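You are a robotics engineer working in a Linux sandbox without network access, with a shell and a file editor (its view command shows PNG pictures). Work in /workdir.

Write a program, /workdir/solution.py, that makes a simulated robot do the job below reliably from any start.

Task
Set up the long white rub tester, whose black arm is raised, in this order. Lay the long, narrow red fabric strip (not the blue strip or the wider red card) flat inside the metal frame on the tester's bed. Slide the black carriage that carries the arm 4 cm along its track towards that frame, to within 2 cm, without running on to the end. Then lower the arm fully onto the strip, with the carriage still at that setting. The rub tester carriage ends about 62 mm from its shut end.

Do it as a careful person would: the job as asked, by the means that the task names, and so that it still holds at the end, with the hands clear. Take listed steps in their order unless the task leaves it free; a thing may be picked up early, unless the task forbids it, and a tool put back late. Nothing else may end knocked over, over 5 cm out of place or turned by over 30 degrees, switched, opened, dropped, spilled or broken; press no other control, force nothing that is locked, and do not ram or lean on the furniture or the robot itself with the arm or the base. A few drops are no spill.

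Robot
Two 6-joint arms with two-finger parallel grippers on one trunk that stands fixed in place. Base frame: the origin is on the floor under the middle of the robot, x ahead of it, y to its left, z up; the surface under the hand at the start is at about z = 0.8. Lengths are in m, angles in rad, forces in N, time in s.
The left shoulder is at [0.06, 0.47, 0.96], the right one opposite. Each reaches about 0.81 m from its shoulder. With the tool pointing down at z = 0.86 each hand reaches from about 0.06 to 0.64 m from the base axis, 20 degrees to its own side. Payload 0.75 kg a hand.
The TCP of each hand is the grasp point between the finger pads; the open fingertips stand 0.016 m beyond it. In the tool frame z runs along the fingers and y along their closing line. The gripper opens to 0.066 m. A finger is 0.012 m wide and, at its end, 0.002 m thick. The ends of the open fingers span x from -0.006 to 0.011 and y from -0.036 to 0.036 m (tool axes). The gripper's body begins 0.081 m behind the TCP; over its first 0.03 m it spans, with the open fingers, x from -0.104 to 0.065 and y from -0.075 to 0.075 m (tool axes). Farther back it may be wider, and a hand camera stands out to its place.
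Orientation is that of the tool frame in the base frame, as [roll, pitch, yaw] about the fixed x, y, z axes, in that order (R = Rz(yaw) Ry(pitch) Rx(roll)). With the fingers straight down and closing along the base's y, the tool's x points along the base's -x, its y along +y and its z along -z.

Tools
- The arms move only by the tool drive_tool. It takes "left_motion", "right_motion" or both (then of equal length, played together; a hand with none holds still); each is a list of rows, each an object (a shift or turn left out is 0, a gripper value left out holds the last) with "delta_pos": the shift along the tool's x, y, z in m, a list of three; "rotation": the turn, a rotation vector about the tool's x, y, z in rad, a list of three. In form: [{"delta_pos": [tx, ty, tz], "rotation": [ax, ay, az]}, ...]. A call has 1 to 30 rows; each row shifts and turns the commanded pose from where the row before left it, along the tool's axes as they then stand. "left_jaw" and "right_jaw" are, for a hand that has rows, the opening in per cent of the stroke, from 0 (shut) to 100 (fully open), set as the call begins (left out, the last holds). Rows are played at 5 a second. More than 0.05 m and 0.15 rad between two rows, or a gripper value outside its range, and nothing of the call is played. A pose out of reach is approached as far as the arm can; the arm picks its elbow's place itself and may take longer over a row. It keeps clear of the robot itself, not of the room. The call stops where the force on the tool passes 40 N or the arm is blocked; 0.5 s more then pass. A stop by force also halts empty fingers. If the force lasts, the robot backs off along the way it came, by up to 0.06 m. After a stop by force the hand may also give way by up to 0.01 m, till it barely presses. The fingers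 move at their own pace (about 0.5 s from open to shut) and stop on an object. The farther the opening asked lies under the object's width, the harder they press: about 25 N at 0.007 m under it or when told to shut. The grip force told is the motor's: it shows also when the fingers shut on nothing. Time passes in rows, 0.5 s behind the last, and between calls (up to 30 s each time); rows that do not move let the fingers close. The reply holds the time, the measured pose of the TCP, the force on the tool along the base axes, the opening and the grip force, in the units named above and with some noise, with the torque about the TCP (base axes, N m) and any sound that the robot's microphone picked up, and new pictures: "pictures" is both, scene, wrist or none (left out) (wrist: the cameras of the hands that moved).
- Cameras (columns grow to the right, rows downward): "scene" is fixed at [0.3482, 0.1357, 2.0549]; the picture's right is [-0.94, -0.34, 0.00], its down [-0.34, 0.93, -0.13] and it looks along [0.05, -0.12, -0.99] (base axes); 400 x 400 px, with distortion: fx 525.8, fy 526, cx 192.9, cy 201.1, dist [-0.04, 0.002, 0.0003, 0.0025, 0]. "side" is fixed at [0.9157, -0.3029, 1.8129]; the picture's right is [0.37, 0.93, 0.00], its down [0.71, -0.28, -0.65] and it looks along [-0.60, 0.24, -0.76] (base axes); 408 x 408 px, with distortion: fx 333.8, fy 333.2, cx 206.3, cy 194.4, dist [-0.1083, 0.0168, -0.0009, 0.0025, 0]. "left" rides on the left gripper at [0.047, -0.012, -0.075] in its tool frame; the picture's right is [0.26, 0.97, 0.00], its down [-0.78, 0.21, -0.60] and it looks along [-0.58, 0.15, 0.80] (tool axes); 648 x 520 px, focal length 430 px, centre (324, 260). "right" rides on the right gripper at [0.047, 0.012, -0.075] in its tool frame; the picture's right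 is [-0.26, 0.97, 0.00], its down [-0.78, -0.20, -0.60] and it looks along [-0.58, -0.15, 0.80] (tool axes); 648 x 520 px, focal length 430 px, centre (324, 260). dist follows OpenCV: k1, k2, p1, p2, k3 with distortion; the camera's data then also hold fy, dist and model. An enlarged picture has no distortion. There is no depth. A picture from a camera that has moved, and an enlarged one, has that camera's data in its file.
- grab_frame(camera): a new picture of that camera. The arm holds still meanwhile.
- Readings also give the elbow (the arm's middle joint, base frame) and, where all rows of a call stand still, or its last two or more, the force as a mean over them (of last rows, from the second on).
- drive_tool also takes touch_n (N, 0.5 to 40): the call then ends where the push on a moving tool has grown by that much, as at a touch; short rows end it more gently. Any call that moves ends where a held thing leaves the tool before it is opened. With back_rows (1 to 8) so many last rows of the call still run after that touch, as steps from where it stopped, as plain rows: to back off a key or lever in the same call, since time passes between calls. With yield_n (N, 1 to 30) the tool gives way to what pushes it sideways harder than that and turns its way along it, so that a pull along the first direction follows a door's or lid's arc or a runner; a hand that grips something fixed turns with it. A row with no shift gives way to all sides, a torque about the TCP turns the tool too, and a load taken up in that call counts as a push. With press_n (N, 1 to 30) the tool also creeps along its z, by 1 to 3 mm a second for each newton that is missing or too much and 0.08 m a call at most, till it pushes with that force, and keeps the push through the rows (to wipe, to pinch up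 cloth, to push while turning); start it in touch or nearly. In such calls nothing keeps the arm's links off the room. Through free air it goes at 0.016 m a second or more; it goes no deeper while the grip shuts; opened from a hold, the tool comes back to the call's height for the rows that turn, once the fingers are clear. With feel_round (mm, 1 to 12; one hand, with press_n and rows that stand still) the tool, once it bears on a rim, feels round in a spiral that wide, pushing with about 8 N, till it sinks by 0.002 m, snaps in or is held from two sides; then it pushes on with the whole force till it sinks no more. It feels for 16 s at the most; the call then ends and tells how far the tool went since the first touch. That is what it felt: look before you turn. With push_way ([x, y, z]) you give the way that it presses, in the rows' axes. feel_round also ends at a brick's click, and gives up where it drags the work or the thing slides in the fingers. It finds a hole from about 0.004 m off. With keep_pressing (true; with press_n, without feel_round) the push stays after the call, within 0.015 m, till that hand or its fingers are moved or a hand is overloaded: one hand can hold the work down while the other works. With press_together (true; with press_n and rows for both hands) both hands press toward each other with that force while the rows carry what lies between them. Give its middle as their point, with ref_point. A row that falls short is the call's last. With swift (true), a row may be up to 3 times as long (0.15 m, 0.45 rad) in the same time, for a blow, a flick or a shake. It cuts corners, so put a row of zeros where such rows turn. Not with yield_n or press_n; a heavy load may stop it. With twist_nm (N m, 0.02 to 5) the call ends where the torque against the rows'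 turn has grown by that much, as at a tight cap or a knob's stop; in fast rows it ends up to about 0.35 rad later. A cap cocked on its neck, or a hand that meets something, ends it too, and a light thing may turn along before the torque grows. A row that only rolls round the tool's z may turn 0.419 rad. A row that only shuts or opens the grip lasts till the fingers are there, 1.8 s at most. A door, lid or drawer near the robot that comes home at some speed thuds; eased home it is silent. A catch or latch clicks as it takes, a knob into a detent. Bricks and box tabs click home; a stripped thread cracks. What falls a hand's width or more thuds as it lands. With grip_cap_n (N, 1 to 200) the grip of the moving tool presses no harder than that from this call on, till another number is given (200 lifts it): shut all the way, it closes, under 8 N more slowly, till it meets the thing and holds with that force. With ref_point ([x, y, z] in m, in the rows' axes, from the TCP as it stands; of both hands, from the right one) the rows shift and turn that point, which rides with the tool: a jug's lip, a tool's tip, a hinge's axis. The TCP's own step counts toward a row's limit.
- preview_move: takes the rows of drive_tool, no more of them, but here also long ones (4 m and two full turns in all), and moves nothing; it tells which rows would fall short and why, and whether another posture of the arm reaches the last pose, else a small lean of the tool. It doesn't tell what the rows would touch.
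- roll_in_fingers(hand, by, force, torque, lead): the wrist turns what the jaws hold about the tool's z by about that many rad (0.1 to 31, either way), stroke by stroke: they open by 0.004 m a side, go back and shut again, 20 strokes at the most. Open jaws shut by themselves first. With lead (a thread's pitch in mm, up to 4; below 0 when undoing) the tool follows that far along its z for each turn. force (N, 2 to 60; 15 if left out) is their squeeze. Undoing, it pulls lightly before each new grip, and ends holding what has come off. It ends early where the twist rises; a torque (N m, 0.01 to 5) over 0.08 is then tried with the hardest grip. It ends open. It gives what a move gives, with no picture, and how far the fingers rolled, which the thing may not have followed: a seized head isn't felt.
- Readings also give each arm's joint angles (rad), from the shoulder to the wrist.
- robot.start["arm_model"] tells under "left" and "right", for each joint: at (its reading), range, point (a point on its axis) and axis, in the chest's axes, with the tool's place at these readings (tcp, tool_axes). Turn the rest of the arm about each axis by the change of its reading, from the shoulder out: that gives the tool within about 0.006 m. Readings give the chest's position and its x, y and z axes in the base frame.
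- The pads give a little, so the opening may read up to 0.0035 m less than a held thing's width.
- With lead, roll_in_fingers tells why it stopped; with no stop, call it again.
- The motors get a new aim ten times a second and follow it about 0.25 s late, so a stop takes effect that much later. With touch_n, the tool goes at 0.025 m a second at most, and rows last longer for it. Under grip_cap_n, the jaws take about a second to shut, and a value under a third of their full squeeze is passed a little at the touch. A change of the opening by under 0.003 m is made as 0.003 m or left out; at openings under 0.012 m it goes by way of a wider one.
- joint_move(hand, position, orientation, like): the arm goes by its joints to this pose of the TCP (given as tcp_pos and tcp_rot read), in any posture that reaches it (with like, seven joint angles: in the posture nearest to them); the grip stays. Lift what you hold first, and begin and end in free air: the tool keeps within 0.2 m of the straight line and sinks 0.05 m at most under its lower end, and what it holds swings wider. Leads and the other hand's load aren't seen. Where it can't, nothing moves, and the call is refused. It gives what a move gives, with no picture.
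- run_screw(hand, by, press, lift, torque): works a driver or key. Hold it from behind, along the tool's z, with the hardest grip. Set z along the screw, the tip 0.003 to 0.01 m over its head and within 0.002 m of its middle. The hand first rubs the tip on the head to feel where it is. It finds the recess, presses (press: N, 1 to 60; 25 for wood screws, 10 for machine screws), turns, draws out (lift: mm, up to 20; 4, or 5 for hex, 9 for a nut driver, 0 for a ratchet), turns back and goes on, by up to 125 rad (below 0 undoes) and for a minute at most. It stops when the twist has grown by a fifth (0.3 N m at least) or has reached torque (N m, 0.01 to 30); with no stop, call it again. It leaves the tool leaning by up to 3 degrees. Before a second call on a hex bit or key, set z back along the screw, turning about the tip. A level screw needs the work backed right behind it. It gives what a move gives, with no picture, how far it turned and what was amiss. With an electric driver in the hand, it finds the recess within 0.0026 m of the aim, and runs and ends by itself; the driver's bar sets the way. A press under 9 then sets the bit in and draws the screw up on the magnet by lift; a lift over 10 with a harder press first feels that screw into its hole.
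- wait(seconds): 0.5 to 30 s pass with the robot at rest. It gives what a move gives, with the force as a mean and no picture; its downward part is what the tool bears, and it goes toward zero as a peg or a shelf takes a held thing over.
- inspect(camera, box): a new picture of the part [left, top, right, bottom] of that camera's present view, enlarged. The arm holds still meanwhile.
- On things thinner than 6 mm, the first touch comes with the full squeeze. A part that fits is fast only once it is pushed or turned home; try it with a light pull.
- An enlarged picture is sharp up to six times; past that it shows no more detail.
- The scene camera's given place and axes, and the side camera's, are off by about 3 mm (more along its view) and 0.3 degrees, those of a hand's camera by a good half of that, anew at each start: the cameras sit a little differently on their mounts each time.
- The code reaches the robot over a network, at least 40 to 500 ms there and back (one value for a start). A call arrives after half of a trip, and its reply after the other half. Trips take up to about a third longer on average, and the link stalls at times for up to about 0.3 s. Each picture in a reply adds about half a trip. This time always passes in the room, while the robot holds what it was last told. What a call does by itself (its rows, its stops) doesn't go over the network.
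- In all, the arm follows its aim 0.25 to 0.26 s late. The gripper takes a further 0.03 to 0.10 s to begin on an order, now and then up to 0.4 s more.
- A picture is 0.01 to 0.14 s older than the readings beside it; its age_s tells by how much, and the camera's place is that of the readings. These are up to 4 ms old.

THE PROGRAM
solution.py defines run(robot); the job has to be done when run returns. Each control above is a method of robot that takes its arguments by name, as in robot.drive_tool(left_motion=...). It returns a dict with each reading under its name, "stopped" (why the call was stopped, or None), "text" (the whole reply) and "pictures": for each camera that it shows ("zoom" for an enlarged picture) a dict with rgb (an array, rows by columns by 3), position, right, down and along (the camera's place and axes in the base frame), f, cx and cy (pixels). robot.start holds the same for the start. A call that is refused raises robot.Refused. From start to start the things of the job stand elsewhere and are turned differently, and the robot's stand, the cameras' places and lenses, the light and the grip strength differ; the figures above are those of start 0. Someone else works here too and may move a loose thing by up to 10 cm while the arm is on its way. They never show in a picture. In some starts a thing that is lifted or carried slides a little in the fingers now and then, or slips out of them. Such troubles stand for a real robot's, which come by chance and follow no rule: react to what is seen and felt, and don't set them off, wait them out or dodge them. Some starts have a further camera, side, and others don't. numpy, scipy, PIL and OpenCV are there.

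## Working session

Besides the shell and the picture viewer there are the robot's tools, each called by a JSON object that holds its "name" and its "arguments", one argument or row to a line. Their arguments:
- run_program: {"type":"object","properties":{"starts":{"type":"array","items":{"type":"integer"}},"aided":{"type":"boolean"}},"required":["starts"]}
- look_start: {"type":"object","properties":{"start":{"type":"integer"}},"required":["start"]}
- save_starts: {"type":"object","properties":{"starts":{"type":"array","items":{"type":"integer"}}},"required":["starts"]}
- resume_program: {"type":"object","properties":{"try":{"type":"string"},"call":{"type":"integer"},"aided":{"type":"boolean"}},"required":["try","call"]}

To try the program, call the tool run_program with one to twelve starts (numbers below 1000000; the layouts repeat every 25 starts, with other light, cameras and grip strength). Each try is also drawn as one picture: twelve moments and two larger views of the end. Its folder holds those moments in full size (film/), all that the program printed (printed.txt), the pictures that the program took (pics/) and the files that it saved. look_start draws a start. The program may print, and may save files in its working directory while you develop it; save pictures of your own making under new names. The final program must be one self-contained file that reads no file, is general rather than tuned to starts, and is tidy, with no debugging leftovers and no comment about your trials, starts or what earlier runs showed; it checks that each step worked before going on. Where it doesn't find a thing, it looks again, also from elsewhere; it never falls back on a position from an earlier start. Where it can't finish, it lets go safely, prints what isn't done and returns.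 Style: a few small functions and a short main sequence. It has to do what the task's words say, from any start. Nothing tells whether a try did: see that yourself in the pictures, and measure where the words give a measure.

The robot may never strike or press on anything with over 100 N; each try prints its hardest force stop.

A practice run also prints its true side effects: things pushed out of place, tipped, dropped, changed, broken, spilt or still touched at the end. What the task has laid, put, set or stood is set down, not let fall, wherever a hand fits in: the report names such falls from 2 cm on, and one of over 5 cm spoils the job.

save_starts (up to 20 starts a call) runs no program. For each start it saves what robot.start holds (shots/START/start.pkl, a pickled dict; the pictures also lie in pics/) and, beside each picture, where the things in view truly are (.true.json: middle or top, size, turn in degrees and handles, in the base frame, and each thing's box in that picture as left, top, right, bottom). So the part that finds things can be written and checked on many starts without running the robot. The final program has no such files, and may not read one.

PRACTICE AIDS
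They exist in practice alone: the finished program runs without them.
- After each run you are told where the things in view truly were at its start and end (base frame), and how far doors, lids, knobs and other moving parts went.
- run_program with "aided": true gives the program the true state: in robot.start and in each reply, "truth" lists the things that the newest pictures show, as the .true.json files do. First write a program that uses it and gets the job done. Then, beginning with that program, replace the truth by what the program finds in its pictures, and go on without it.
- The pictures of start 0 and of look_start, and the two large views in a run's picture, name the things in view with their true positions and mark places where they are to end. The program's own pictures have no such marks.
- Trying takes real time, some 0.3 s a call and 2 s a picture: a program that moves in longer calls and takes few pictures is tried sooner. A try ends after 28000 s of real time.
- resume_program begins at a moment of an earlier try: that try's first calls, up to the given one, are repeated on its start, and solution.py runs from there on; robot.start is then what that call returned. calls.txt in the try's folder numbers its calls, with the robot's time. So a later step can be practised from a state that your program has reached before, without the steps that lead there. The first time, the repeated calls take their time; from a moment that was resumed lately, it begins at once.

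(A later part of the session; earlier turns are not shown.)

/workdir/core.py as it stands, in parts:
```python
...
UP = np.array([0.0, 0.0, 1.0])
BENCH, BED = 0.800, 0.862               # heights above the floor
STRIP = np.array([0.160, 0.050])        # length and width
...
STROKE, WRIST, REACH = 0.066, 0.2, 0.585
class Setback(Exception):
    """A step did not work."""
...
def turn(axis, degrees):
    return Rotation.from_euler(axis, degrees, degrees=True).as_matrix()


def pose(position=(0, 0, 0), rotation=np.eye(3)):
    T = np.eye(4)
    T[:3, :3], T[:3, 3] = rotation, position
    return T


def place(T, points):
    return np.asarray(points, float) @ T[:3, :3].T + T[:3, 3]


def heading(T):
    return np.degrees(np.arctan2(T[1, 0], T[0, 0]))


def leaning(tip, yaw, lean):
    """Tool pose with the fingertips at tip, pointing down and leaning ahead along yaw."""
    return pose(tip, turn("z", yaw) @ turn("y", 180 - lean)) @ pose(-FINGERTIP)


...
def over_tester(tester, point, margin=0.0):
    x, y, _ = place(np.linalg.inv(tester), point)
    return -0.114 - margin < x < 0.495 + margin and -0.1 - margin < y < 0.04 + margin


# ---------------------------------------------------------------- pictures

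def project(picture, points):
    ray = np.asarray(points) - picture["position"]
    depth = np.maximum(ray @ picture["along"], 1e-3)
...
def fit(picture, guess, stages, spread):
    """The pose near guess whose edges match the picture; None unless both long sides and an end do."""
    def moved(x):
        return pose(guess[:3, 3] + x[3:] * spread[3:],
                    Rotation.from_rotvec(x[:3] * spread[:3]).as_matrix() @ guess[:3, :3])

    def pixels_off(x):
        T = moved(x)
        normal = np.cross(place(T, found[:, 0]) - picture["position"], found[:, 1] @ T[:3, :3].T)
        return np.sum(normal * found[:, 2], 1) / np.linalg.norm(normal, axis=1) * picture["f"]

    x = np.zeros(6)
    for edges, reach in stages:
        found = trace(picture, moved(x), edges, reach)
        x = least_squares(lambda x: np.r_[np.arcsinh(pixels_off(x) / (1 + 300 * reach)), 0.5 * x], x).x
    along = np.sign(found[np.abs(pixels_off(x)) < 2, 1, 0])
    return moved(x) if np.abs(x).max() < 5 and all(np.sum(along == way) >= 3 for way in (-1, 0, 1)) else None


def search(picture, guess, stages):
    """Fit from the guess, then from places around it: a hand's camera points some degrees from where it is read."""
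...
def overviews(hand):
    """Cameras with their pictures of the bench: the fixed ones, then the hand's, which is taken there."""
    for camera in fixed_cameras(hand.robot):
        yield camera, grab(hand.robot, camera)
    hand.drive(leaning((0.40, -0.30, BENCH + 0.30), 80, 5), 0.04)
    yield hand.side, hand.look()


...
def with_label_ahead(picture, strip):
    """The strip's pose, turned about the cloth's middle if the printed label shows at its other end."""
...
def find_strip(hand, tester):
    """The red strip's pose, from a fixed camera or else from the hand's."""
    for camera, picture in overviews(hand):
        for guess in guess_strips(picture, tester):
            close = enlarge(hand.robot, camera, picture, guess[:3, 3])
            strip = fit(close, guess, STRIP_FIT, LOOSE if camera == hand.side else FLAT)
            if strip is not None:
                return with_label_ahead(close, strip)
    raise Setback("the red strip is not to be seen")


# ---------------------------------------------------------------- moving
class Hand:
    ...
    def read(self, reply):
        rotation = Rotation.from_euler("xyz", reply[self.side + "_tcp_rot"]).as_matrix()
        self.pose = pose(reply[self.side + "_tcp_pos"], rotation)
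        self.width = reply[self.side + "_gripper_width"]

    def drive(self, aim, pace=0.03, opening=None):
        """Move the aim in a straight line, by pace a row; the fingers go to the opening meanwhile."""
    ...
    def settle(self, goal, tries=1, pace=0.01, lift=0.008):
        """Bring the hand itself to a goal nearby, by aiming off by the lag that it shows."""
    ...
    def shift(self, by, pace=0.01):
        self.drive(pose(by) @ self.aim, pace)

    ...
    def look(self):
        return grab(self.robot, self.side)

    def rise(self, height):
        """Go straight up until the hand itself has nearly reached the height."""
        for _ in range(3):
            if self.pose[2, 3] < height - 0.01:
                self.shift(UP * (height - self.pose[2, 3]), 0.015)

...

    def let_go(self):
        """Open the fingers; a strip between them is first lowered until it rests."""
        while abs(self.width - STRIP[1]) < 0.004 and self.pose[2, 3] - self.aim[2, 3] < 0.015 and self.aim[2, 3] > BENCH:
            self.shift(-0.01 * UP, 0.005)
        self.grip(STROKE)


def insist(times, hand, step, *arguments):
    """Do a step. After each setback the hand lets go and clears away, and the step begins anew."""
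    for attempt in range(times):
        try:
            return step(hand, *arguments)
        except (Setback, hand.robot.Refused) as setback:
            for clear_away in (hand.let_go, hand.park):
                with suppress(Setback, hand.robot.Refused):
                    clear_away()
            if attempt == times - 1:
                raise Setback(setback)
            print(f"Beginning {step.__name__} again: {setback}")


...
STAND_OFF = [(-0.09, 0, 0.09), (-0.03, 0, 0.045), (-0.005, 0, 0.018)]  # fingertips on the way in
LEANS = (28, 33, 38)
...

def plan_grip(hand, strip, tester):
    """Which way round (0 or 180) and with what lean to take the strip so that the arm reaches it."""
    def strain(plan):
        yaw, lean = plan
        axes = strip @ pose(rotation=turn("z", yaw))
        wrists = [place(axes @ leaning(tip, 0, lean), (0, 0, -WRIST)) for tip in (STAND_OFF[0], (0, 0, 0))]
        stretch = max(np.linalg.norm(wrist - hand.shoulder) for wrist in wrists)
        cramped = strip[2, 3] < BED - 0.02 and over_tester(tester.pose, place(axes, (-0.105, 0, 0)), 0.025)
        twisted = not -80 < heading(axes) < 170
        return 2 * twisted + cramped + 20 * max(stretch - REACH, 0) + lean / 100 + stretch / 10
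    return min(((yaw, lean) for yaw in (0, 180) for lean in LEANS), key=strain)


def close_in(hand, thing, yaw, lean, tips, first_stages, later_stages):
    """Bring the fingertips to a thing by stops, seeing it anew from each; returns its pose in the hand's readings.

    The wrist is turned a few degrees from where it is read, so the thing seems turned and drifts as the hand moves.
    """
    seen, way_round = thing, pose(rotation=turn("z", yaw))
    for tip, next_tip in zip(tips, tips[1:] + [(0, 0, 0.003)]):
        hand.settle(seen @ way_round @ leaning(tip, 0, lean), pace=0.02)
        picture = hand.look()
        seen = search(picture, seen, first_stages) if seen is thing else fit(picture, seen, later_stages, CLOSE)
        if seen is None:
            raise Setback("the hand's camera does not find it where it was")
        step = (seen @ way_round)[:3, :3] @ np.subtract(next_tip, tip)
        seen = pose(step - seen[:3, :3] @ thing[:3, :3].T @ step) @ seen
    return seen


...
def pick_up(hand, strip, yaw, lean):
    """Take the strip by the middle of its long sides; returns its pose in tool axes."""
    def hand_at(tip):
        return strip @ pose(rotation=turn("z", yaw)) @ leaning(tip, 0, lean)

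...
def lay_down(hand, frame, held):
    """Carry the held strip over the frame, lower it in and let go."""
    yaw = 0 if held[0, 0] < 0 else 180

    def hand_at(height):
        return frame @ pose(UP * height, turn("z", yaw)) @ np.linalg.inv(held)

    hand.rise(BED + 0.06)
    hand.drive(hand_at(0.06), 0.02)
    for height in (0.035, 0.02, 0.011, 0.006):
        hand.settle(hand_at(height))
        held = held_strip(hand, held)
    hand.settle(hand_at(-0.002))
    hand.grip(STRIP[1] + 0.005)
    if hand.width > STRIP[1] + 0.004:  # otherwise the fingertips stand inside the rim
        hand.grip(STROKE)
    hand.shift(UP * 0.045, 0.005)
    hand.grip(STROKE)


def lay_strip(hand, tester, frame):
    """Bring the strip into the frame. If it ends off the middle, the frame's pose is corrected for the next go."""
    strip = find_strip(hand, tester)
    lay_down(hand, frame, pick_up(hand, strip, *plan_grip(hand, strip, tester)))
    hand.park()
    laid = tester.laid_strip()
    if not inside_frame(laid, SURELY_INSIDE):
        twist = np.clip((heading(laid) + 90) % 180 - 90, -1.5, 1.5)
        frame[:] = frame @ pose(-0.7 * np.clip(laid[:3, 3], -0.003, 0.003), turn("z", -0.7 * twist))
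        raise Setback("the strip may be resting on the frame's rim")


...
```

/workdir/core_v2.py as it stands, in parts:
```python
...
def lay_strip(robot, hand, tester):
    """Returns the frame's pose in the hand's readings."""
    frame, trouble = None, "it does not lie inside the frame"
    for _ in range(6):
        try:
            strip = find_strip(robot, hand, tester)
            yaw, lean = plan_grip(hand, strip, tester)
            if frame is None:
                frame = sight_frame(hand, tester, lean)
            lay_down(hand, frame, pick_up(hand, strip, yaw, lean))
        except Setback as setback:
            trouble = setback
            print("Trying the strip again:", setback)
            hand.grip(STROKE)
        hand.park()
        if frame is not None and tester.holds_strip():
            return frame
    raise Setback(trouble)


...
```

View /workdir/v/a.png

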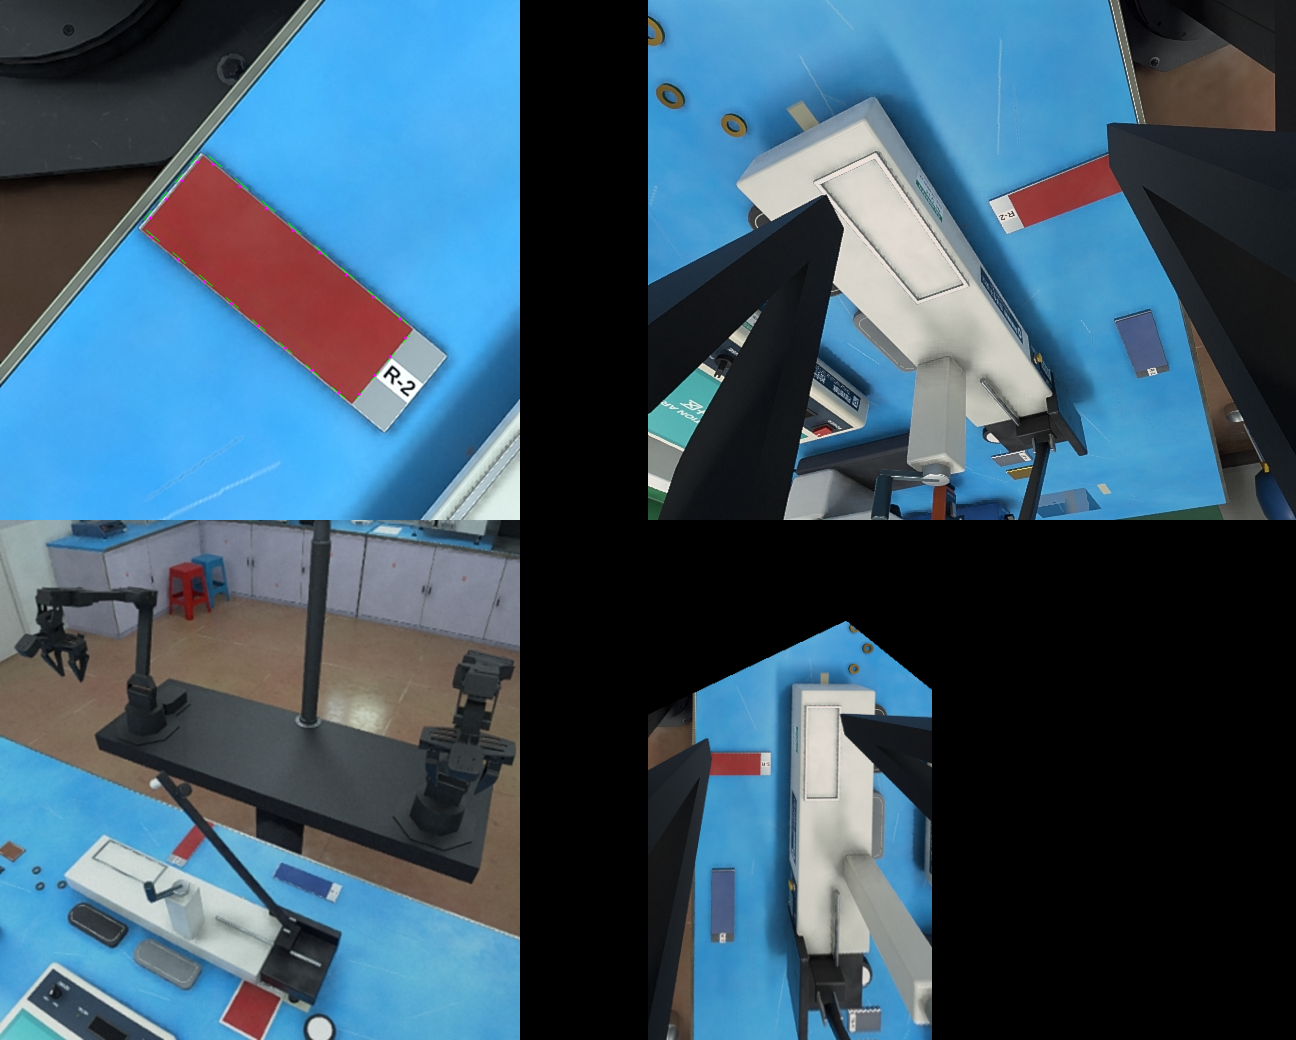

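```bash
cd /workdir && python3 - <<'E'
s=open('core.py').read()
def rep(a,b,n=1):
    global s
    assert s.count(a)==n,(a,s.count(a))
    s=s.replace(a,b)
rep("np.abs(pixels_off(x)) < 2, 1, 0])",'np.abs(pixels_off(x)) < 2 + picture["f"] / 1000, 1, 0])')
rep('''    hand.drive(leaning((0.40, -0.30, BENCH + 0.30), 80, 5), 0.04)
    yield hand.side, hand.look()
''','''    for ahead in (0.34, 0.48):
        hand.drive(leaning((ahead, -0.3, BENCH + 0.3), 80, 5), 0.04)
        yield hand.side, hand.look()
''')
rep('''

# ---------------------------------------------------------------- pictures
''','''

def cramped(tester, grip):
    """Whether the tester crowds a strip on the bench, or a hand that takes it facing along the grip's x."""
    outline = place(grip, [(0.06, 0, 0), (-0.11, 0, 0), *product((0, -0.035), (-0.05, 0.05), [0])])
    return grip[2, 3] < BED - 0.02 and any(over_tester(tester, point, 0.02) for point in outline)


# ---------------------------------------------------------------- pictures
''')
rep('''                return with_label_ahead(close, strip)
''','''                return with_label_ahead(close, strip)
            if cramped(tester.pose, guess):  # it may lean on the tester, and has to be drawn clear anyway
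                return guess
''')
a=s.index('def plan_grip'); b=s.index('def close_in')
s=s[:a]+'''def plan_grip(hand, strip, tester):
    """Which way round (0 or 180) and with what lean to take the strip so that the arm reaches it."""
    def strain(plan):
        yaw, lean = plan
        grip = strip @ pose(rotation=turn("z", yaw))
        wrists = [place(grip @ leaning(tip, 0, lean), (0, 0, -WRIST)) for tip in (STAND_OFF[0], (0, 0, 0))]
        stretch = max(np.linalg.norm(wrist - hand.shoulder) for wrist in wrists)
        twisted = not -80 < heading(grip) < 170
        return 2 * twisted + cramped(tester.pose, grip) + 20 * max(stretch - REACH, 0) + lean / 100 + stretch / 10
    return min(product((0, 180), LEANS), key=strain)


def draw_clear(hand, tester, frame, strip):
    """Set the shut fingertips on a strip that lies against the tester, and slide it away."""
    x, y, _ = strip[:3, 3] + frame[:3, 3] - tester.pose[:3, 3]
    away, yaw = tester.pose[:3, 1], heading(tester.pose) - 90
    hand.drive(leaning((x, y, BED + 0.09), yaw, 25), 0.04, 0)
    hand.settle(leaning((x, y, BED) + 0.008 * away, yaw, 25), 2)
    hand.touch_down()
    hand.shift(0.07 * away, 0.006)
    hand.shift(0.04 * UP)


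'''+s[b:]
a=s.index('    def let_go(self)'); b=s.index('def insist')
s=s[:a]+'''    def touch_down(self):
        """Go down by steps until the hand is held up."""
        while self.pose[2, 3] - self.aim[2, 3] < 0.011 and self.aim[2, 3] > BENCH:
            self.shift(-0.005 * UP)

    def let_go(self):
        """Open the fingers; a strip between them is first lowered until it rests."""
        if abs(self.width - STRIP[1]) < 0.004:
            self.touch_down()
        self.grip(STROKE)


'''+s[b:]
rep('''    lay_down(hand, frame, pick_up(hand, strip, *plan_grip(hand, strip, tester)))
''','''    yaw, lean = plan_grip(hand, strip, tester)
    if cramped(tester.pose, strip @ pose(rotation=turn("z", yaw))):
        draw_clear(hand, tester, frame, strip)
        raise Setback("the strip had to be drawn clear of the tester")
    lay_down(hand, frame, pick_up(hand, strip, yaw, lean))
''')
rep("    hand.drive(hand_at(0.06), 0.02)","    hand.drive(hand_at(0.06))")
open('core.py','w').write(s)
E
cat > drop.py <<'E'

# ---- dev only: let the strip fall near the tester's edge, several times
_lay = lay_down; _n = [0]
def lay_down(hand, frame, held):
    rng = np.random.default_rng(int(abs(frame[0,3]) * 1e7) % 100000 + _n[0]); _n[0] += 1
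    if _n[0] > 3: return _lay(hand, frame, held)
    yaw = 0 if held[0, 0] < 0 else 180
    y, a = [(rng.uniform(0.07, 0.1), rng.uniform(-20, 5)), (rng.uniform(0.06, 0.1), rng.uniform(-70, -30)), (rng.uniform(0.03, 0.07), rng.uniform(-30, 0))][_n[0]-1]
    hand.rise(BED + 0.06)
    hand.drive(frame @ pose((0, y, 0.06), turn("z", yaw + a)) @ np.linalg.inv(held))
    hand.grip(STROKE)
    raise Setback(f"DROP y={y:.3f} a={a:.0f}")
def slide_carriage(*a): pass
def lower_arm(*a): pass
E
cat core.py drop.py devtail.py > solution.py; python3 -c "import solution"
```

```text
(no output)
```

{"name": "run_program", "arguments": {
  "starts": [22,23,25,26]
}}

```text
start 22: the program ran to its end; ended at 323 s after 185 calls; force stops 0; side effects: none; picture: runs/023_start22/film.png
truly, at the start (base frame, m): rub specimen middle [0.405, -0.109, 0.803], turned -50.0 degrees; rub tester bed top [0.55, -0.135, 0.862], turned -90.0 degrees; rub tester carriage middle [0.558, 0.271, 0.878], slid to 0.0216 (shut 0.0, open 0.102); rub tester arm middle [0.55, 0.132, 1.066], turned to 49.2 degrees (shut -1.0, open 50.0)
truly, at the end (base frame, m): rub specimen middle [0.549, -0.134, 0.865], turned -90.0 degrees; rub tester bed top [0.55, -0.135, 0.862], turned -90.0 degrees; rub tester carriage middle [0.558, 0.271, 0.878], slid to 0.0216 (shut 0.0, open 0.102); rub tester arm middle [0.55, 0.132, 1.066], turned to 49.2 degrees (shut -1.0, open 50.0)
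truly, parts that move: rub tester carriage slides from 0 (shut) to 102 (open) mm: 21.6 at the start, 21.6 to 21.6 on the way, 21.6 at the end; rub tester arm turns from -1 (shut) to 50 (open) degrees: 49.2 at the start, 49.2 to 49.2 on the way, 49.2 at the end; eyelet press ram slides from 0 (shut) to 42 (open) mm: -0 at the start, -0 to -0 on the way, -0 at the end; rub tester crank turns from 0 (shut) to 360 (open) degrees: 55.1 at the start, 55.1 to 55.1 on the way, 55.1 at the end; needle detector sense dial turns from 0 (shut) to 60 (open) degrees: 0 at the start, 0 to 0 on the way, 0 at the end; rub tester counter zero button slides from 0 (shut) to 3 (open) mm: -0 at the start, -0 to -0 on the way, -0 at the end
Beginning lay_strip again: the hand's camera does not find it where it was
Beginning lay_strip again: DROP y=0.089 a=-13
Beginning lay_strip again: the strip had to be drawn clear of the tester
Beginning lay_strip again: DROP y=0.080 a=-66
Beginning lay_strip again: the strip had to be drawn clear of the tester
Beginning lay_strip again: DROP y=0.057 a=-13
Beginning lay_strip again: the strip had to be drawn clear of the tester
Not done: keep the carriage at its setting. The carriage stands at 22 mm.

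start 23: the program ran to its end; ended at 280 s after 182 calls; force stops 0; side effects: strip was dropped, not set down; picture: runs/023_start23/film.png
truly, at the start (base frame, m): rub specimen middle [0.39, -0.063, 0.803], turned -132.0 degrees; rub tester bed top [0.55, -0.135, 0.862], turned -90.0 degrees; rub tester carriage middle [0.558, 0.271, 0.878], slid to 0.0216 (shut 0.0, open 0.102); rub tester arm middle [0.55, 0.132, 1.066], turned to 49.2 degrees (shut -1.0, open 50.0)
truly, at the end (base frame, m): rub specimen middle [0.549, -0.135, 0.865], turned -90.0 degrees; rub tester bed top [0.55, -0.135, 0.862], turned -90.0 degrees; rub tester carriage middle [0.558, 0.271, 0.878], slid to 0.0216 (shut 0.0, open 0.102); rub tester arm middle [0.55, 0.132, 1.066], turned to 49.2 degrees (shut -1.0, open 50.0)
truly, parts that move: rub tester carriage slides from 0 (shut) to 102 (open) mm: 21.6 at the start, 21.6 to 21.6 on the way, 21.6 at the end; rub tester arm turns from -1 (shut) to 50 (open) degrees: 49.2 at the start, 49.2 to 49.2 on the way, 49.2 at the end; eyelet press ram slides from 0 (shut) to 42 (open) mm: -0 at the start, -0 to -0 on the way, -0 at the end; rub tester crank turns from 0 (shut) to 360 (open) degrees: 55.1 at the start, 55.1 to 55.1 on the way, 55.1 at the end; needle detector sense dial turns from 0 (shut) to 60 (open) degrees: 0 at the start, 0 to 0 on the way, 0 at the end; rub tester counter zero button slides from 0 (shut) to 3 (open) mm: -0 at the start, -0 to -0 on the way, -0 at the end; inspection bench second door turns from 0 (shut) to 100 (open) degrees: 0 at the start, 0 to 0 on the way, 0 at the end
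Beginning lay_strip again: DROP y=0.080 a=-16
Beginning lay_strip again: the strip had to be drawn clear of the tester
Beginning lay_strip again: DROP y=0.099 a=-31
Beginning lay_strip again: the strip had to be drawn clear of the tester
Beginning lay_strip again: DROP y=0.066 a=-11
Beginning lay_strip again: the strip had to be drawn clear of the tester
Not done: keep the carriage at its setting. The carriage stands at 21 mm.

start 25: the program ran to its end; ended at 390 s after 275 calls; force stops 0; side effects: none; picture: runs/023_start25/film.png
truly, at the start (base frame, m): rub specimen middle [0.39, -0.074, 0.803], turned 0.0 degrees; rub tester bed top [0.55, -0.135, 0.862], turned -90.0 degrees; rub tester carriage middle [0.558, 0.271, 0.878], slid to 0.0216 (shut 0.0, open 0.102); rub tester arm middle [0.55, 0.132, 1.066], turned to 49.2 degrees (shut -1.0, open 50.0); rub specimen middle [0.37, 0.238, 0.803], turned 90.0 degrees
truly, at the end (base frame, m): rub specimen middle [0.55, -0.135, 0.865], turned 90.0 degrees; rub tester bed top [0.55, -0.135, 0.862], turned -90.0 degrees; rub tester carriage middle [0.558, 0.271, 0.878], slid to 0.0216 (shut 0.0, open 0.102); rub tester arm middle [0.55, 0.132, 1.066], turned to 49.2 degrees (shut -1.0, open 50.0); rub specimen middle [0.37, 0.238, 0.803], turned 90.0 degrees
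truly, parts that move: rub tester carriage slides from 0 (shut) to 102 (open) mm: 21.6 at the start, 21.6 to 21.6 on the way, 21.6 at the end; rub tester arm turns from -1 (shut) to 50 (open) degrees: 49.2 at the start, 49.2 to 49.2 on the way, 49.2 at the end; eyelet press ram slides from 0 (shut) to 42 (open) mm: -0 at the start, -0 to -0 on the way, -0 at the end; rub tester crank turns from 0 (shut) to 360 (open) degrees: 55.1 at the start, 55.1 to 55.1 on the way, 55.1 at the end; needle detector sense dial turns from 0 (shut) to 60 (open) degrees: 0 at the start, 0 to 0 on the way, 0 at the end; rub tester counter zero button slides from 0 (shut) to 3 (open) mm: -0 at the start, -0 to -0 on the way, -0 at the end; needle detector power switch turns from -7 (shut) to 7 (open) degrees: -7 at the start, -7 to -7 on the way, -7 at the end
Beginning lay_strip again: DROP y=0.079 a=-5
Beginning lay_strip again: the strip had to be drawn clear of the tester
Beginning lay_strip again: DROP y=0.073 a=-69
Beginning lay_strip again: the strip had to be drawn clear of the tester
Beginning lay_strip again: DROP y=0.062 a=-24
Beginning lay_strip again: the strip had to be drawn clear of the tester
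Beginning lay_strip again: stopped in row 4 (right hand): the held thing left the tool; the commanded pose is now the measured one
Beginning lay_strip again: stopped in row 4 (right hand): the held thing left the tool; the commanded pose is now the measured one
Beginning lay_strip again: stopped in row 8 (right hand): the held thing left the tool; the commanded pose is now the measured one
Beginning lay_strip again: the strip may be resting on the frame's rim
Not done: keep the carriage at its setting. The carriage stands at 22 mm.

start 26: the program ran to its end; ended at 302 s after 188 calls; force stops 0; side effects: none; picture: runs/023_start26/film.png
truly, at the start (base frame, m): rub specimen middle [0.352, -0.139, 0.803], turned -79.0 degrees; rub tester bed top [0.55, -0.135, 0.862], turned -90.0 degrees; rub tester carriage middle [0.558, 0.271, 0.878], slid to 0.0216 (shut 0.0, open 0.102); rub tester arm middle [0.55, 0.132, 1.066], turned to 49.2 degrees (shut -1.0, open 50.0)
truly, at the end (base frame, m): rub specimen middle [0.55, -0.134, 0.865], turned -90.0 degrees; rub tester bed top [0.55, -0.135, 0.862], turned -90.0 degrees; rub tester carriage middle [0.558, 0.271, 0.878], slid to 0.0216 (shut 0.0, open 0.102); rub tester arm middle [0.55, 0.132, 1.066], turned to 49.2 degrees (shut -1.0, open 50.0)
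truly, parts that move: rub tester carriage slides from 0 (shut) to 102 (open) mm: 21.6 at the start, 21.6 to 21.6 on the way, 21.6 at the end; rub tester arm turns from -1 (shut) to 50 (open) degrees: 49.2 at the start, 49.2 to 49.2 on the way, 49.2 at the end; eyelet press ram slides from 0 (shut) to 42 (open) mm: -0 at the start, -0 to -0 on the way, -0 at the end; rub tester crank turns from 0 (shut) to 360 (open) degrees: 55.1 at the start, 55.1 to 55.1 on the way, 55.1 at the end; needle detector sense dial turns from 0 (shut) to 60 (open) degrees: 0 at the start, 0 to 0 on the way, 0 at the end; rub tester counter zero button slides from 0 (shut) to 3 (open) mm: -0 at the start, -0 to -0 on the way, -0 at the end
Beginning lay_strip again: the hand's camera does not find it where it was
Beginning lay_strip again: DROP y=0.088 a=-4
Beginning lay_strip again: the strip had to be drawn clear of the tester
Beginning lay_strip again: DROP y=0.069 a=-51
Beginning lay_strip again: the strip had to be drawn clear of the tester
Beginning lay_strip again: DROP y=0.044 a=-20
Beginning lay_strip again: the strip had to be drawn clear of the tester
Not done: keep the carriage at its setting. The carriage stands at 21 mm.
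```

```bash
cd /workdir && ls runs/023_start23; grep -n "lay_down\|touch_down\|draw_clear\|find_strip" runs/023_start23/notes.txt | cut -c1-170 | tail -48; for s in 22 23 25 26; do echo $s; grep -i "thud\|sound\|heard" runs/023_start$s/notes.txt | cut -c1-220; done
```

```text
calls.txt
film
film.png
log.pkl
notes.txt
pics
printed.txt
solution.py
80:85 r draw_clear 465 t 129.9 [ 439. -140.  879.] miss [ 1.5 -1.  -1.6] [-0.  -0.2 -0.2] F [-1. -1.  4.] w 0.0 
81:86 r touch_down 418 t 131.2 [ 439. -139.  869.] miss [ 1.4 -1.8  3.8] [-0.4 -0.2 -0.2] F [1. 0. 5.] w 0.0 
82:87 r touch_down 418 t 132.4 [ 439. -139.  864.] miss [ 1.6 -1.4  5.1] [-0.3 -0.3 -0.3] F [3. 2. 6.] w 0.0 
83:88 r touch_down 418 t 133.7 [ 439. -139.  859.] miss [ 1.9 -0.9  5.2] [-0.3 -0.3 -0.1] F [2. 1. 7.] w 0.0 
84:89 r touch_down 418 t 135.0 [ 439. -139.  854.] miss [ 1.4 -0.8  4. ] [-0.3 -0.3 -0.1] F [3. 3. 6.] w 0.0 
85:90 r touch_down 418 t 136.2 [ 439. -139.  849.] miss [ 0.9 -1.   5. ] [-0.3 -0.3 -0.1] F [3. 3. 5.] w 0.0 
86:91 r touch_down 418 t 137.5 [ 439. -139.  844.] miss [ 0.9 -0.8  4.4] [-0.3 -0.3 -0.1] F [3. 4. 5.] w 0.0 
87:92 r touch_down 418 t 138.8 [ 439. -139.  839.] miss [ 1.  -0.5  3.4] [-0.4 -0.3 -0.2] F [1. 2. 6.] w 0.0 
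88:93 r touch_down 418 t 140.0 [ 439. -139.  834.] miss [ 1.3 -0.   4. ] [-0.3 -0.4  0. ] F [3. 3. 6.] w 0.0 
89:94 r touch_down 418 t 141.2 [ 439. -139.  829.] miss [ 1.1 -0.   3.9] [-0.3 -0.4  0. ] F [3. 5. 6.] w 0.0 
90:95 r touch_down 418 t 142.5 [ 439. -139.  824.] miss [ 1.2 -0.2  3.1] [-0.4 -0.3  0. ] F [0. 2. 6.] w 0.0 
91:96 r touch_down 418 t 143.8 [ 439. -139.  819.] miss [1.7 0.2 5.8] [-0.2 -0.6 -0. ] F [ 2.  6. 10.] w 0.0 
92:97 r touch_down 418 t 145.0 [ 439. -139.  814.] miss [ 2.2  0.7 10.8] [-0.  -0.8  0.1] F [-2. -0. 13.] w 0.0 
93:98 r touch_down 418 t 146.3 [ 439. -139.  809.] miss [ 3.3  1.2 15.4] [ 0.3 -1.2  0.1] F [-0.  2. 17.] w 0.0 
94:99 r draw_clear 467 t 149.7 [ 369. -139.  809.] miss [14.1  1.1 16.2] [ 0.7 -2.  -0.2] F [15. 11. 13.] w 0.0 
95:100 r draw_clear 468 t 151.8 [ 369. -139.  849.] miss [ -2.   -6.1 -11. ] [-1.9  0.7  0. ] F [ 2.  1. -9.] w 0.0 
99:   fit find_strip OK 24 at [ 390.7 -121.8  800. ] 62.5 moved [1.9 1.9 0. ] [ 0.   0.  -0.4]
114:120 r lay_down 668 t 181.2 [ 485. -138.  942.] miss [-3.  -2.4 -0.8] [-1.   0.3 -0.3] F [-17. -10.  -4.] w 49.1 
115:121 r lay_down 669 t 183.5 [ 485. -138.  942.] miss [-2.8 -2.3 -0.6] [-1.   0.2 -0.4] F [-4. -2. -1.] w 66.0 
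120:   fit find_strip FAILED 17 at [ 482.9 -116.   800. ] 89.0 moved [0. 0. 0.] [0. 0. 0.]
121:128 r draw_clear 464 t 195.4 [ 478. -119.  969.] miss [-0.2 -6.1  0.6] [-1.2  0.6 -0.6] F [-13. -14.  -2.] w 0.0 
122:129 r draw_clear 465 t 198.5 [ 470. -119.  879.] miss [1.3 3.3 4.6] [ 0.1 -0.6  0.1] F [3. 4. 6.] w 0.0 
123:130 r draw_clear 465 t 199.8 [ 470. -119.  879.] miss [-0.6  1.2 -0.6] [ 0.  -0.3 -0. ] F [4. 5. 5.] w 0.0 
124:131 r touch_down 418 t 201.0 [ 469. -116.  869.] miss [ 0.3 -1.4  5.9] [-0.3 -0.4 -0.1] F [2. 4. 6.] w 0.0 
125:132 r touch_down 418 t 202.3 [ 469. -116.  864.] miss [ 0.1 -1.9  5.7] [-0.3 -0.3 -0.3] F [2. 4. 7.] w 0.0 
126:133 r touch_down 418 t 203.5 [ 469. -116.  859.] miss [ 0.3 -1.7  4.9] [-0.4 -0.3 -0.3] F [3. 2. 5.] w 0.0 
127:134 r touch_down 418 t 204.8 [ 469. -116.  854.] miss [ 0.9 -1.3  4.9] [-0.4 -0.3 -0.3] F [2. 3. 5.] w 0.0 
128:135 r touch_down 418 t 206.0 [ 469. -116.  849.] miss [ 0.9 -1.   5.2] [-0.4 -0.4 -0.2] F [3. 3. 5.] w 0.0 
129:136 r touch_down 418 t 207.3 [ 469. -116.  844.] miss [ 1.1 -0.7  3.2] [-0.5 -0.2 -0.3] F [-0.  0.  6.] w 0.0 
130:137 r touch_down 418 t 208.5 [ 469. -116.  839.] miss [ 1.3 -0.4  4.5] [-0.5 -0.3 -0.3] F [2. 2. 6.] w 0.0 
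131:138 r touch_down 418 t 209.8 [ 469. -116.  834.] miss [1.9 0.2 5.2] [-0.4 -0.3 -0.1] F [3. 5. 6.] w 0.0 
132:139 r touch_down 418 t 211.0 [ 469. -116.  829.] miss [2.1 0.3 5.7] [-0.4 -0.5 -0.1] F [3. 4. 7.] w 0.0 
133:140 r touch_down 418 t 212.3 [ 469. -116.  824.] miss [ 1.7 -0.2  6. ] [-0.4 -0.5 -0.2] F [3. 4. 4.] w 0.0 
134:141 r touch_down 418 t 213.7 [ 469. -116.  819.] miss [ 1.5 -0.9  5.4] [-0.4 -0.5 -0.2] F [3. 4. 6.] w 0.0 
135:142 r touch_down 418 t 214.9 [ 469. -116.  814.] miss [ 2.6  0.2 10.2] [-0.1 -0.9 -0.1] F [ 0.  3. 11.] w 0.0 
136:143 r touch_down 418 t 216.2 [ 469. -116.  809.] miss [ 3.5  0.7 15. ] [ 0.1 -1.3 -0.2] F [ 1.  4. 16.] w 0.0 
137:144 r draw_clear 467 t 219.6 [ 399. -116.  809.] miss [14.8 -1.3 15.9] [ 0.4 -2.1 -0.5] F [16.  9. 11.] w 0.0 
138:145 r draw_clear 468 t 221.7 [ 399. -116.  849.] miss [ -2.4  -5.7 -12.8] [-1.9  0.6 -0.4] F [ 6.  6. -7.] w 0.0 
142:   fit find_strip OK 24 at [ 416.  -111.2  800. ] 103.3 moved [1.4 2.3 0. ] [ 0.   0.  -0.4]
157:165 r lay_down 533 t 253.1 [ 551. -140.  940.] miss [-2.5 -2.  -0.9] [-0.6  0.6  0. ] F [-26. -12.  -6.] w 48.9 
158:166 r lay_down 535 t 254.8 [ 550. -141.  915.] miss [ 1.7 -0.2  1.1] [-0.4 -0.  -0.1] F [9. 4. 5.] w 48.9 
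160:168 r lay_down 535 t 256.6 [ 550. -140.  900.] miss [ 1.4 -1.9  2.2] [-0.2 -0.3 -0.2] F [-1. -1.  3.] w 48.9 
162:170 r lay_down 535 t 258.4 [ 550. -140.  891.] miss [0.3 0.4 1.6] [-0.1 -0.2 -0.2] F [5. 1. 4.] w 48.9 
164:172 r lay_down 535 t 260.0 [ 550. -140.  886.] miss [-0.5  0.4 -3.1] [-0.4  0.3  0.2] F [-10.  -4.   1.] w 48.9 
166:174 r lay_down 537 t 261.6 [ 550. -139.  878.] miss [0.1 0.1 1.9] [-0.1 -0.1 -0. ] F [9. 4. 6.] w 48.9 
167:175 r lay_down 538 t 268.0 [ 549. -136.  877.] miss [ 0.5 -3.2  2.9] [-0.5 -0.  -0.2] F [6. 2. 2.] w 49.9 
168:176 r lay_down 541 t 271.1 [ 549. -136.  922.] miss [ -2.5  -2.6 -23.3] [-1.6  2.2 -0.2] F [-6. -2. -8.] w 55.1 
169:177 r lay_down 542 t 272.9 [ 549. -136.  922.] miss [ -2.5  -2.6 -22.9] [-1.6  2.2 -0.2] F [-11.  -4.  -2.] w 66.0 
22
42 r lay_down 669 t 75.3 [ 460. -135.  943.] miss [-2.1 -3.7 -5.1] [-0.7  0.7  0.2] F [-8. -7. -1.] w 66.0  heard: thud
23
25
31 r lay_down 669 t 42.7 [ 472. -140.  941.] miss [-2.7 -1.8 -3.9] [-0.9  0.1 -0.1] F [3. 2. 1.] w 66.0  heard: thud
26
44 r lay_down 669 t 68.8 [ 467. -147.  952.] miss [-1.  -2.3 -1.3] [-0.7 -0.1  0.2] F [-8. -6.  0.] w 65.9  heard: thud
```

```bash
cd /workdir && cat > rel.py <<'E'
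import glob,re,sys
for d in sorted(sum((glob.glob('runs/'+a+'*') for a in sys.argv[1:]),[])):
    try: L=[l for l in open(d+'/notes.txt')]
    except: continue
    out=[]
    for i,l in enumerate(L[:-2]):
        m=re.search(r' lay_down \d+ t ([\d.]+).*miss \[(.*?)\].* w ([\d.]+)',l); n=re.search(r' lay_down \d+ t ([\d.]+).*miss \[(.*?)\].* w ([\d.]+)',L[i+1])
        if m and n and 'held_strip' in L[i-1] and 'fit' not in L[i+2] and float(m[3])<49.6: out.append((n[3],round(float(n[1])-float(m[1]),1),m[2].split()[2]))
    print(d[5:],out)
E
python3 rel.py 016 020 021 022 023; sed -n 170,180p runs/023_start23/calls.txt | cut -c1-200
```

```text
016_start2 [('51.1', 1.3, '-0.8')]
016_start3 [('51.2', 1.6, '-0.6'), ('55.2', 2.0, '5.9')]
016_start4 [('51.0', 2.1, '-1.6')]
016_start5 [('51.3', 1.4, '0.6')]
016_start6 [('51.2', 2.3, '-0.6'), ('55.2', 1.6, '1.7'), ('55.2', 2.8, '6.1')]
016_start7 [('51.2', 1.8, '-0.4')]
020_start11 [('51.3', 1.7, '1.2')]
020_start12 []
020_start13 []
020_start14 [('55.1', 2.5, '4.4')]
020_start15 [('50.4', 6.0, '1.6')]
020_start16 [('55.3', 1.5, '4.2'), ('54.5', 1.5, '1.1')]
020_start17 [('51.0', 6.6, '3.4')]
020_start18 [('50.2', 6.0, '1.8')]
021_start12 [('54.9', 1.2, '4.3'), ('54.9', 1.2, '1.8'), ('54.9', 1.5, '4.6'), ('54.9', 1.4, '1.2')]
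021_start13 [('51.1', 1.7, '0.9')]
021_start17 [('50.2', 7.0, '3.7')]
021_start19 [('54.8', 1.8, '0.9')]
021_start20 [('49.9', 6.2, '1.7')]
021_start22 [('49.8', 6.3, '1.4')]
021_start23 [('51.0', 1.9, '1.4')]
021_start24 [('55.1', 1.8, '1.3')]
022_start25 [('50.3', 6.4, '2.'), ('55.2', 1.7, '2.9')]
022_start26 [('51.0', 1.6, '2.8')]
022_start27 [('51.4', 1.4, '1.3')]
022_start28 [('50.3', 6.2, '2.7')]
022_start29 []
022_start30 [('50.0', 6.4, '1.7')]
022_start31 [('55.0', 1.7, '11.9'), ('55.0', 1.9, '2.3')]
022_start32 [('49.6', 6.3, '1.3')]
022_start33 [('50.1', 6.0, '2.4')]
022_start34 [('50.5', 6.6, '2.2')]
022_start35 [('50.8', 1.2, '2.6')]
022_start36 [('55.1', 2.0, '1.6')]
023_start22 [('50.2', 6.2, '1.9')]
023_start23 [('49.9', 6.4, '1.9')]
023_start25 [('55.2', 1.5, '8.6'), ('54.8', 1.7, '4.8')]
023_start26 [('51.0', 6.1, '2.4')]
170 258.4 s drive_tool
171 258.5 s grab_frame
172 260.0 s drive_tool
173 260.1 s grab_frame
174 261.6 s drive_tool
175 268.0 s drive_tool
176 271.1 s drive_tool
177 272.9 s drive_tool
178 275.2 s drive_tool
179 279.3 s drive_tool
180 279.5 s inspect
```

```bash
cd /workdir && grep -n "lay_down 669\|pick_up 5.[0-9] .* w 49\|left the" runs/023_start23/notes.txt | cut -c1-130; echo "def run(robot): robot.wait(seconds=0.5)" > solution.py
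```

```text
23:25 r pick_up 520 t 34.2 [388. -61. 818.] miss [-0.7 -1.7 -0.3] [-0.6 -0.1  0.1] F [ -9. -12.   3.] w 49.1 
29:31 r lay_down 669 t 44.0 [ 471. -137.  942.] miss [-3.8 -2.3 -2.9] [-0.8  0.4  0.2] F [-5. -3. -2.] w 66.0 
66:70 r pick_up 520 t 104.6 [ 399. -133.  815.] miss [ 2.1 -0.7  4.4] [-0.2 -0.4 -0. ] F [-1. -1.  5.] w 49.1 
72:76 r lay_down 669 t 114.3 [ 451. -138.  944.] miss [-3.2 -2.  -2.2] [-0.9  0.5  0. ] F [-1. -1. -1.] w 66.0 
109:115 r pick_up 520 t 173.8 [ 375. -137.  812.] miss [ 1.5 -1.7  5.7] [-0.2 -0.4 -0.4] F [ 0. -1.  9.] w 49.1 
115:121 r lay_down 669 t 183.5 [ 485. -138.  942.] miss [-2.8 -2.3 -0.6] [-1.   0.2 -0.4] F [-4. -2. -1.] w 66.0 
152:160 r pick_up 520 t 245.6 [ 415. -133.  811.] miss [ 1.5 -1.   7.6] [ 0.  -0.1 -0.4] F [ 6.  2. 10.] w 49.1 
```

{"name": "resume_program", "arguments": {
  "try": "023_start23",
  "call": 174
}}

```text
start 23: the program ran to its end; ended at 263 s after 1 calls; force stops 0; side effects: strip is still touched; strip was dropped, not set down; picture: runs/024_start23/film.png
truly, at the start (base frame, m): rub specimen middle [0.39, -0.063, 0.803], turned -132.0 degrees; rub tester bed top [0.55, -0.135, 0.862], turned -90.0 degrees; rub tester carriage middle [0.558, 0.271, 0.878], slid to 0.0216 (shut 0.0, open 0.102); rub tester arm middle [0.55, 0.132, 1.066], turned to 49.2 degrees (shut -1.0, open 50.0)
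truly, at the end (base frame, m): rub specimen middle [0.55, -0.135, 0.865], turned -90.0 degrees; rub tester bed top [0.55, -0.135, 0.862], turned -90.0 degrees; rub tester carriage middle [0.558, 0.271, 0.878], slid to 0.0216 (shut 0.0, open 0.102); rub tester arm middle [0.55, 0.132, 1.066], turned to 49.2 degrees (shut -1.0, open 50.0); shoulder pad middle [0.69, -0.127, 0.806]; brass eyelet middle [0.65, -0.28, 0.802], turned 90.0 degrees; rub tester middle [0.577, 0.057, 0.895], turned -90.0 degrees; brass eyelet middle [0.68, -0.325, 0.802], turned 90.0 degrees; shoulder pad middle [0.69, 0.063, 0.806]; rub tester crank middle [0.643, 0.064, 1.008], turned to 55.1 degrees (shut 0.0, open 360.0); brass eyelet middle [0.65, -0.37, 0.802], turned 90.0 degrees; rub tester counter zero button middle [0.503, 0.139, 0.843], slid to -0.0 (shut 0.0, open 0.003); needle detector sense dial middle [0.859, -0.062, 0.872], turned to 0.0 degrees (shut 0.0, open 60.0); rub specimen middle [0.37, 0.165, 0.803], turned 90.0 degrees; leather tab middle [0.64, -0.48, 0.802], turned -90.0 degrees; leather tab middle [0.71, -0.48, 0.802], turned -90.0 degrees
truly, parts that move: rub tester carriage slides from 0 (shut) to 102 (open) mm: 21.6 at the start, 21.6 to 21.6 on the way, 21.6 at the end; rub tester arm turns from -1 (shut) to 50 (open) degrees: 49.2 at the start, 49.2 to 49.2 on the way, 49.2 at the end; eyelet press ram slides from 0 (shut) to 42 (open) mm: -0 at the start, -0 to -0 on the way, -0 at the end; rub tester crank turns from 0 (shut) to 360 (open) degrees: 55.1 at the start, 55.1 to 55.1 on the way, 55.1 at the end; needle detector sense dial turns from 0 (shut) to 60 (open) degrees: 0 at the start, 0 to 0 on the way, 0 at the end; inspection bench second door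 turns from 0 (shut) to 100 (open) degrees: 0 at the start, 0 to 0 on the way, 0 at the end; rub tester counter zero button slides from 0 (shut) to 3 (open) mm: -0 at the start, -0 to -0 on the way, -0 at the end
```

{"name": "resume_program", "arguments": {
  "try": "023_start23",
  "call": 80
}}

```text
start 23: the program ran to its end; ended at 123 s after 1 calls; force stops 0; side effects: strip was dropped, not set down; picture: runs/025_start23/film.png
truly, at the start (base frame, m): rub specimen middle [0.39, -0.063, 0.803], turned -132.0 degrees; rub tester bed top [0.55, -0.135, 0.862], turned -90.0 degrees; rub tester carriage middle [0.558, 0.271, 0.878], slid to 0.0216 (shut 0.0, open 0.102); rub tester arm middle [0.55, 0.132, 1.066], turned to 49.2 degrees (shut -1.0, open 50.0)
truly, at the end (base frame, m): rub specimen middle [0.452, -0.137, 0.803], turned -118.0 degrees; rub tester bed top [0.55, -0.135, 0.862], turned -90.0 degrees; rub tester carriage middle [0.558, 0.271, 0.878], slid to 0.0216 (shut 0.0, open 0.102); rub tester arm middle [0.55, 0.132, 1.066], turned to 49.2 degrees (shut -1.0, open 50.0)
truly, parts that move: rub tester carriage slides from 0 (shut) to 102 (open) mm: 21.6 at the start, 21.6 to 21.6 on the way, 21.6 at the end; rub tester arm turns from -1 (shut) to 50 (open) degrees: 49.2 at the start, 49.2 to 49.2 on the way, 49.2 at the end; eyelet press ram slides from 0 (shut) to 42 (open) mm: -0 at the start, -0 to -0 on the way, -0 at the end; rub tester crank turns from 0 (shut) to 360 (open) degrees: 55.1 at the start, 55.1 to 55.1 on the way, 55.1 at the end; needle detector sense dial turns from 0 (shut) to 60 (open) degrees: 0 at the start, 0 to 0 on the way, 0 at the end; inspection bench second door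 turns from 0 (shut) to 100 (open) degrees: 0 at the start, 0 to 0 on the way, 0 at the end
```

{"name": "resume_program", "arguments": {
  "try": "022_start29",
  "call": 34
}}

```text
start 29: the program ran to its end; ended at 54 s after 1 calls; force stops 0; side effects: strip was dropped, not set down; picture: runs/026_start29/film.png
truly, at the start (base frame, m): rub specimen middle [0.402, -0.171, 0.803], turned 65.0 degrees; rub tester bed top [0.55, -0.135, 0.862], turned -90.0 degrees; rub tester carriage middle [0.558, 0.271, 0.878], slid to 0.0216 (shut 0.0, open 0.102); rub tester arm middle [0.55, 0.132, 1.066], turned to 49.2 degrees (shut -1.0, open 50.0)
truly, at the end (base frame, m): rub specimen middle [0.466, -0.151, 0.803], turned 80.0 degrees; rub tester bed top [0.55, -0.135, 0.862], turned -90.0 degrees; rub tester carriage middle [0.558, 0.271, 0.878], slid to 0.0216 (shut 0.0, open 0.102); rub tester arm middle [0.55, 0.132, 1.066], turned to 49.2 degrees (shut -1.0, open 50.0)
truly, parts that move: rub tester carriage slides from 0 (shut) to 102 (open) mm: 21.6 at the start, 21.6 to 21.6 on the way, 21.6 at the end; rub tester arm turns from -1 (shut) to 50 (open) degrees: 49.2 at the start, 49.2 to 49.2 on the way, 49.2 at the end; eyelet press ram slides from 0 (shut) to 42 (open) mm: -0 at the start, -0 to -0 on the way, -0 at the end; rub tester crank turns from 0 (shut) to 360 (open) degrees: 55.1 at the start, 55.1 to 55.1 on the way, 55.1 at the end; needle detector sense dial turns from 0 (shut) to 60 (open) degrees: 0 at the start, 0 to 0 on the way, 0 at the end
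```

{"name": "resume_program", "arguments": {
  "try": "021_start24",
  "call": 33
}}

```text
start 24: the program ran to its end; ended at 49 s after 1 calls; force stops 0; side effects: strip was dropped, not set down; picture: runs/027_start24/film.png
truly, at the start (base frame, m): rub specimen middle [0.423, -0.073, 0.803], turned 85.0 degrees; rub tester bed top [0.55, -0.135, 0.862], turned -90.0 degrees; rub tester carriage middle [0.558, 0.271, 0.878], slid to 0.0216 (shut 0.0, open 0.102); rub tester arm middle [0.55, 0.132, 1.066], turned to 49.2 degrees (shut -1.0, open 50.0)
truly, at the end (base frame, m): rub specimen middle [0.429, -0.077, 0.803], turned 83.0 degrees; rub tester bed top [0.55, -0.135, 0.862], turned -90.0 degrees; rub tester carriage middle [0.558, 0.271, 0.878], slid to 0.0216 (shut 0.0, open 0.102); rub tester arm middle [0.55, 0.132, 1.066], turned to 49.2 degrees (shut -1.0, open 50.0)
truly, parts that move: rub tester carriage slides from 0 (shut) to 102 (open) mm: 21.6 at the start, 21.6 to 21.6 on the way, 21.6 at the end; rub tester arm turns from -1 (shut) to 50 (open) degrees: 49.2 at the start, 49.2 to 49.2 on the way, 49.2 at the end; eyelet press ram slides from 0 (shut) to 42 (open) mm: -0 at the start, -0 to -0 on the way, -0 at the end; rub tester crank turns from 0 (shut) to 360 (open) degrees: 55.1 at the start, 55.1 to 55.1 on the way, 55.1 at the end; needle detector sense dial turns from 0 (shut) to 60 (open) degrees: 0 at the start, 0 to 0 on the way, 0 at the end
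```

{"name": "resume_program", "arguments": {
  "try": "023_start22",
  "call": 46
}}

```text
start 22: the program ran to its end; ended at 85 s after 1 calls; force stops 0; side effects: strip was dropped, not set down; picture: runs/028_start22/film.png
truly, at the start (base frame, m): rub specimen middle [0.405, -0.109, 0.803], turned -50.0 degrees; rub tester bed top [0.55, -0.135, 0.862], turned -90.0 degrees; rub tester carriage middle [0.558, 0.271, 0.878], slid to 0.0216 (shut 0.0, open 0.102); rub tester arm middle [0.55, 0.132, 1.066], turned to 49.2 degrees (shut -1.0, open 50.0)
truly, at the end (base frame, m): rub specimen middle [0.458, -0.137, 0.803], turned -103.0 degrees; rub tester bed top [0.55, -0.135, 0.862], turned -90.0 degrees; rub tester carriage middle [0.558, 0.271, 0.878], slid to 0.0216 (shut 0.0, open 0.102); rub tester arm middle [0.55, 0.132, 1.066], turned to 49.2 degrees (shut -1.0, open 50.0)
truly, parts that move: rub tester carriage slides from 0 (shut) to 102 (open) mm: 21.6 at the start, 21.6 to 21.6 on the way, 21.6 at the end; rub tester arm turns from -1 (shut) to 50 (open) degrees: 49.2 at the start, 49.2 to 49.2 on the way, 49.2 at the end; eyelet press ram slides from 0 (shut) to 42 (open) mm: -0 at the start, -0 to -0 on the way, -0 at the end; rub tester crank turns from 0 (shut) to 360 (open) degrees: 55.1 at the start, 55.1 to 55.1 on the way, 55.1 at the end; needle detector sense dial turns from 0 (shut) to 60 (open) degrees: 0 at the start, 0 to 0 on the way, 0 at the end
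```

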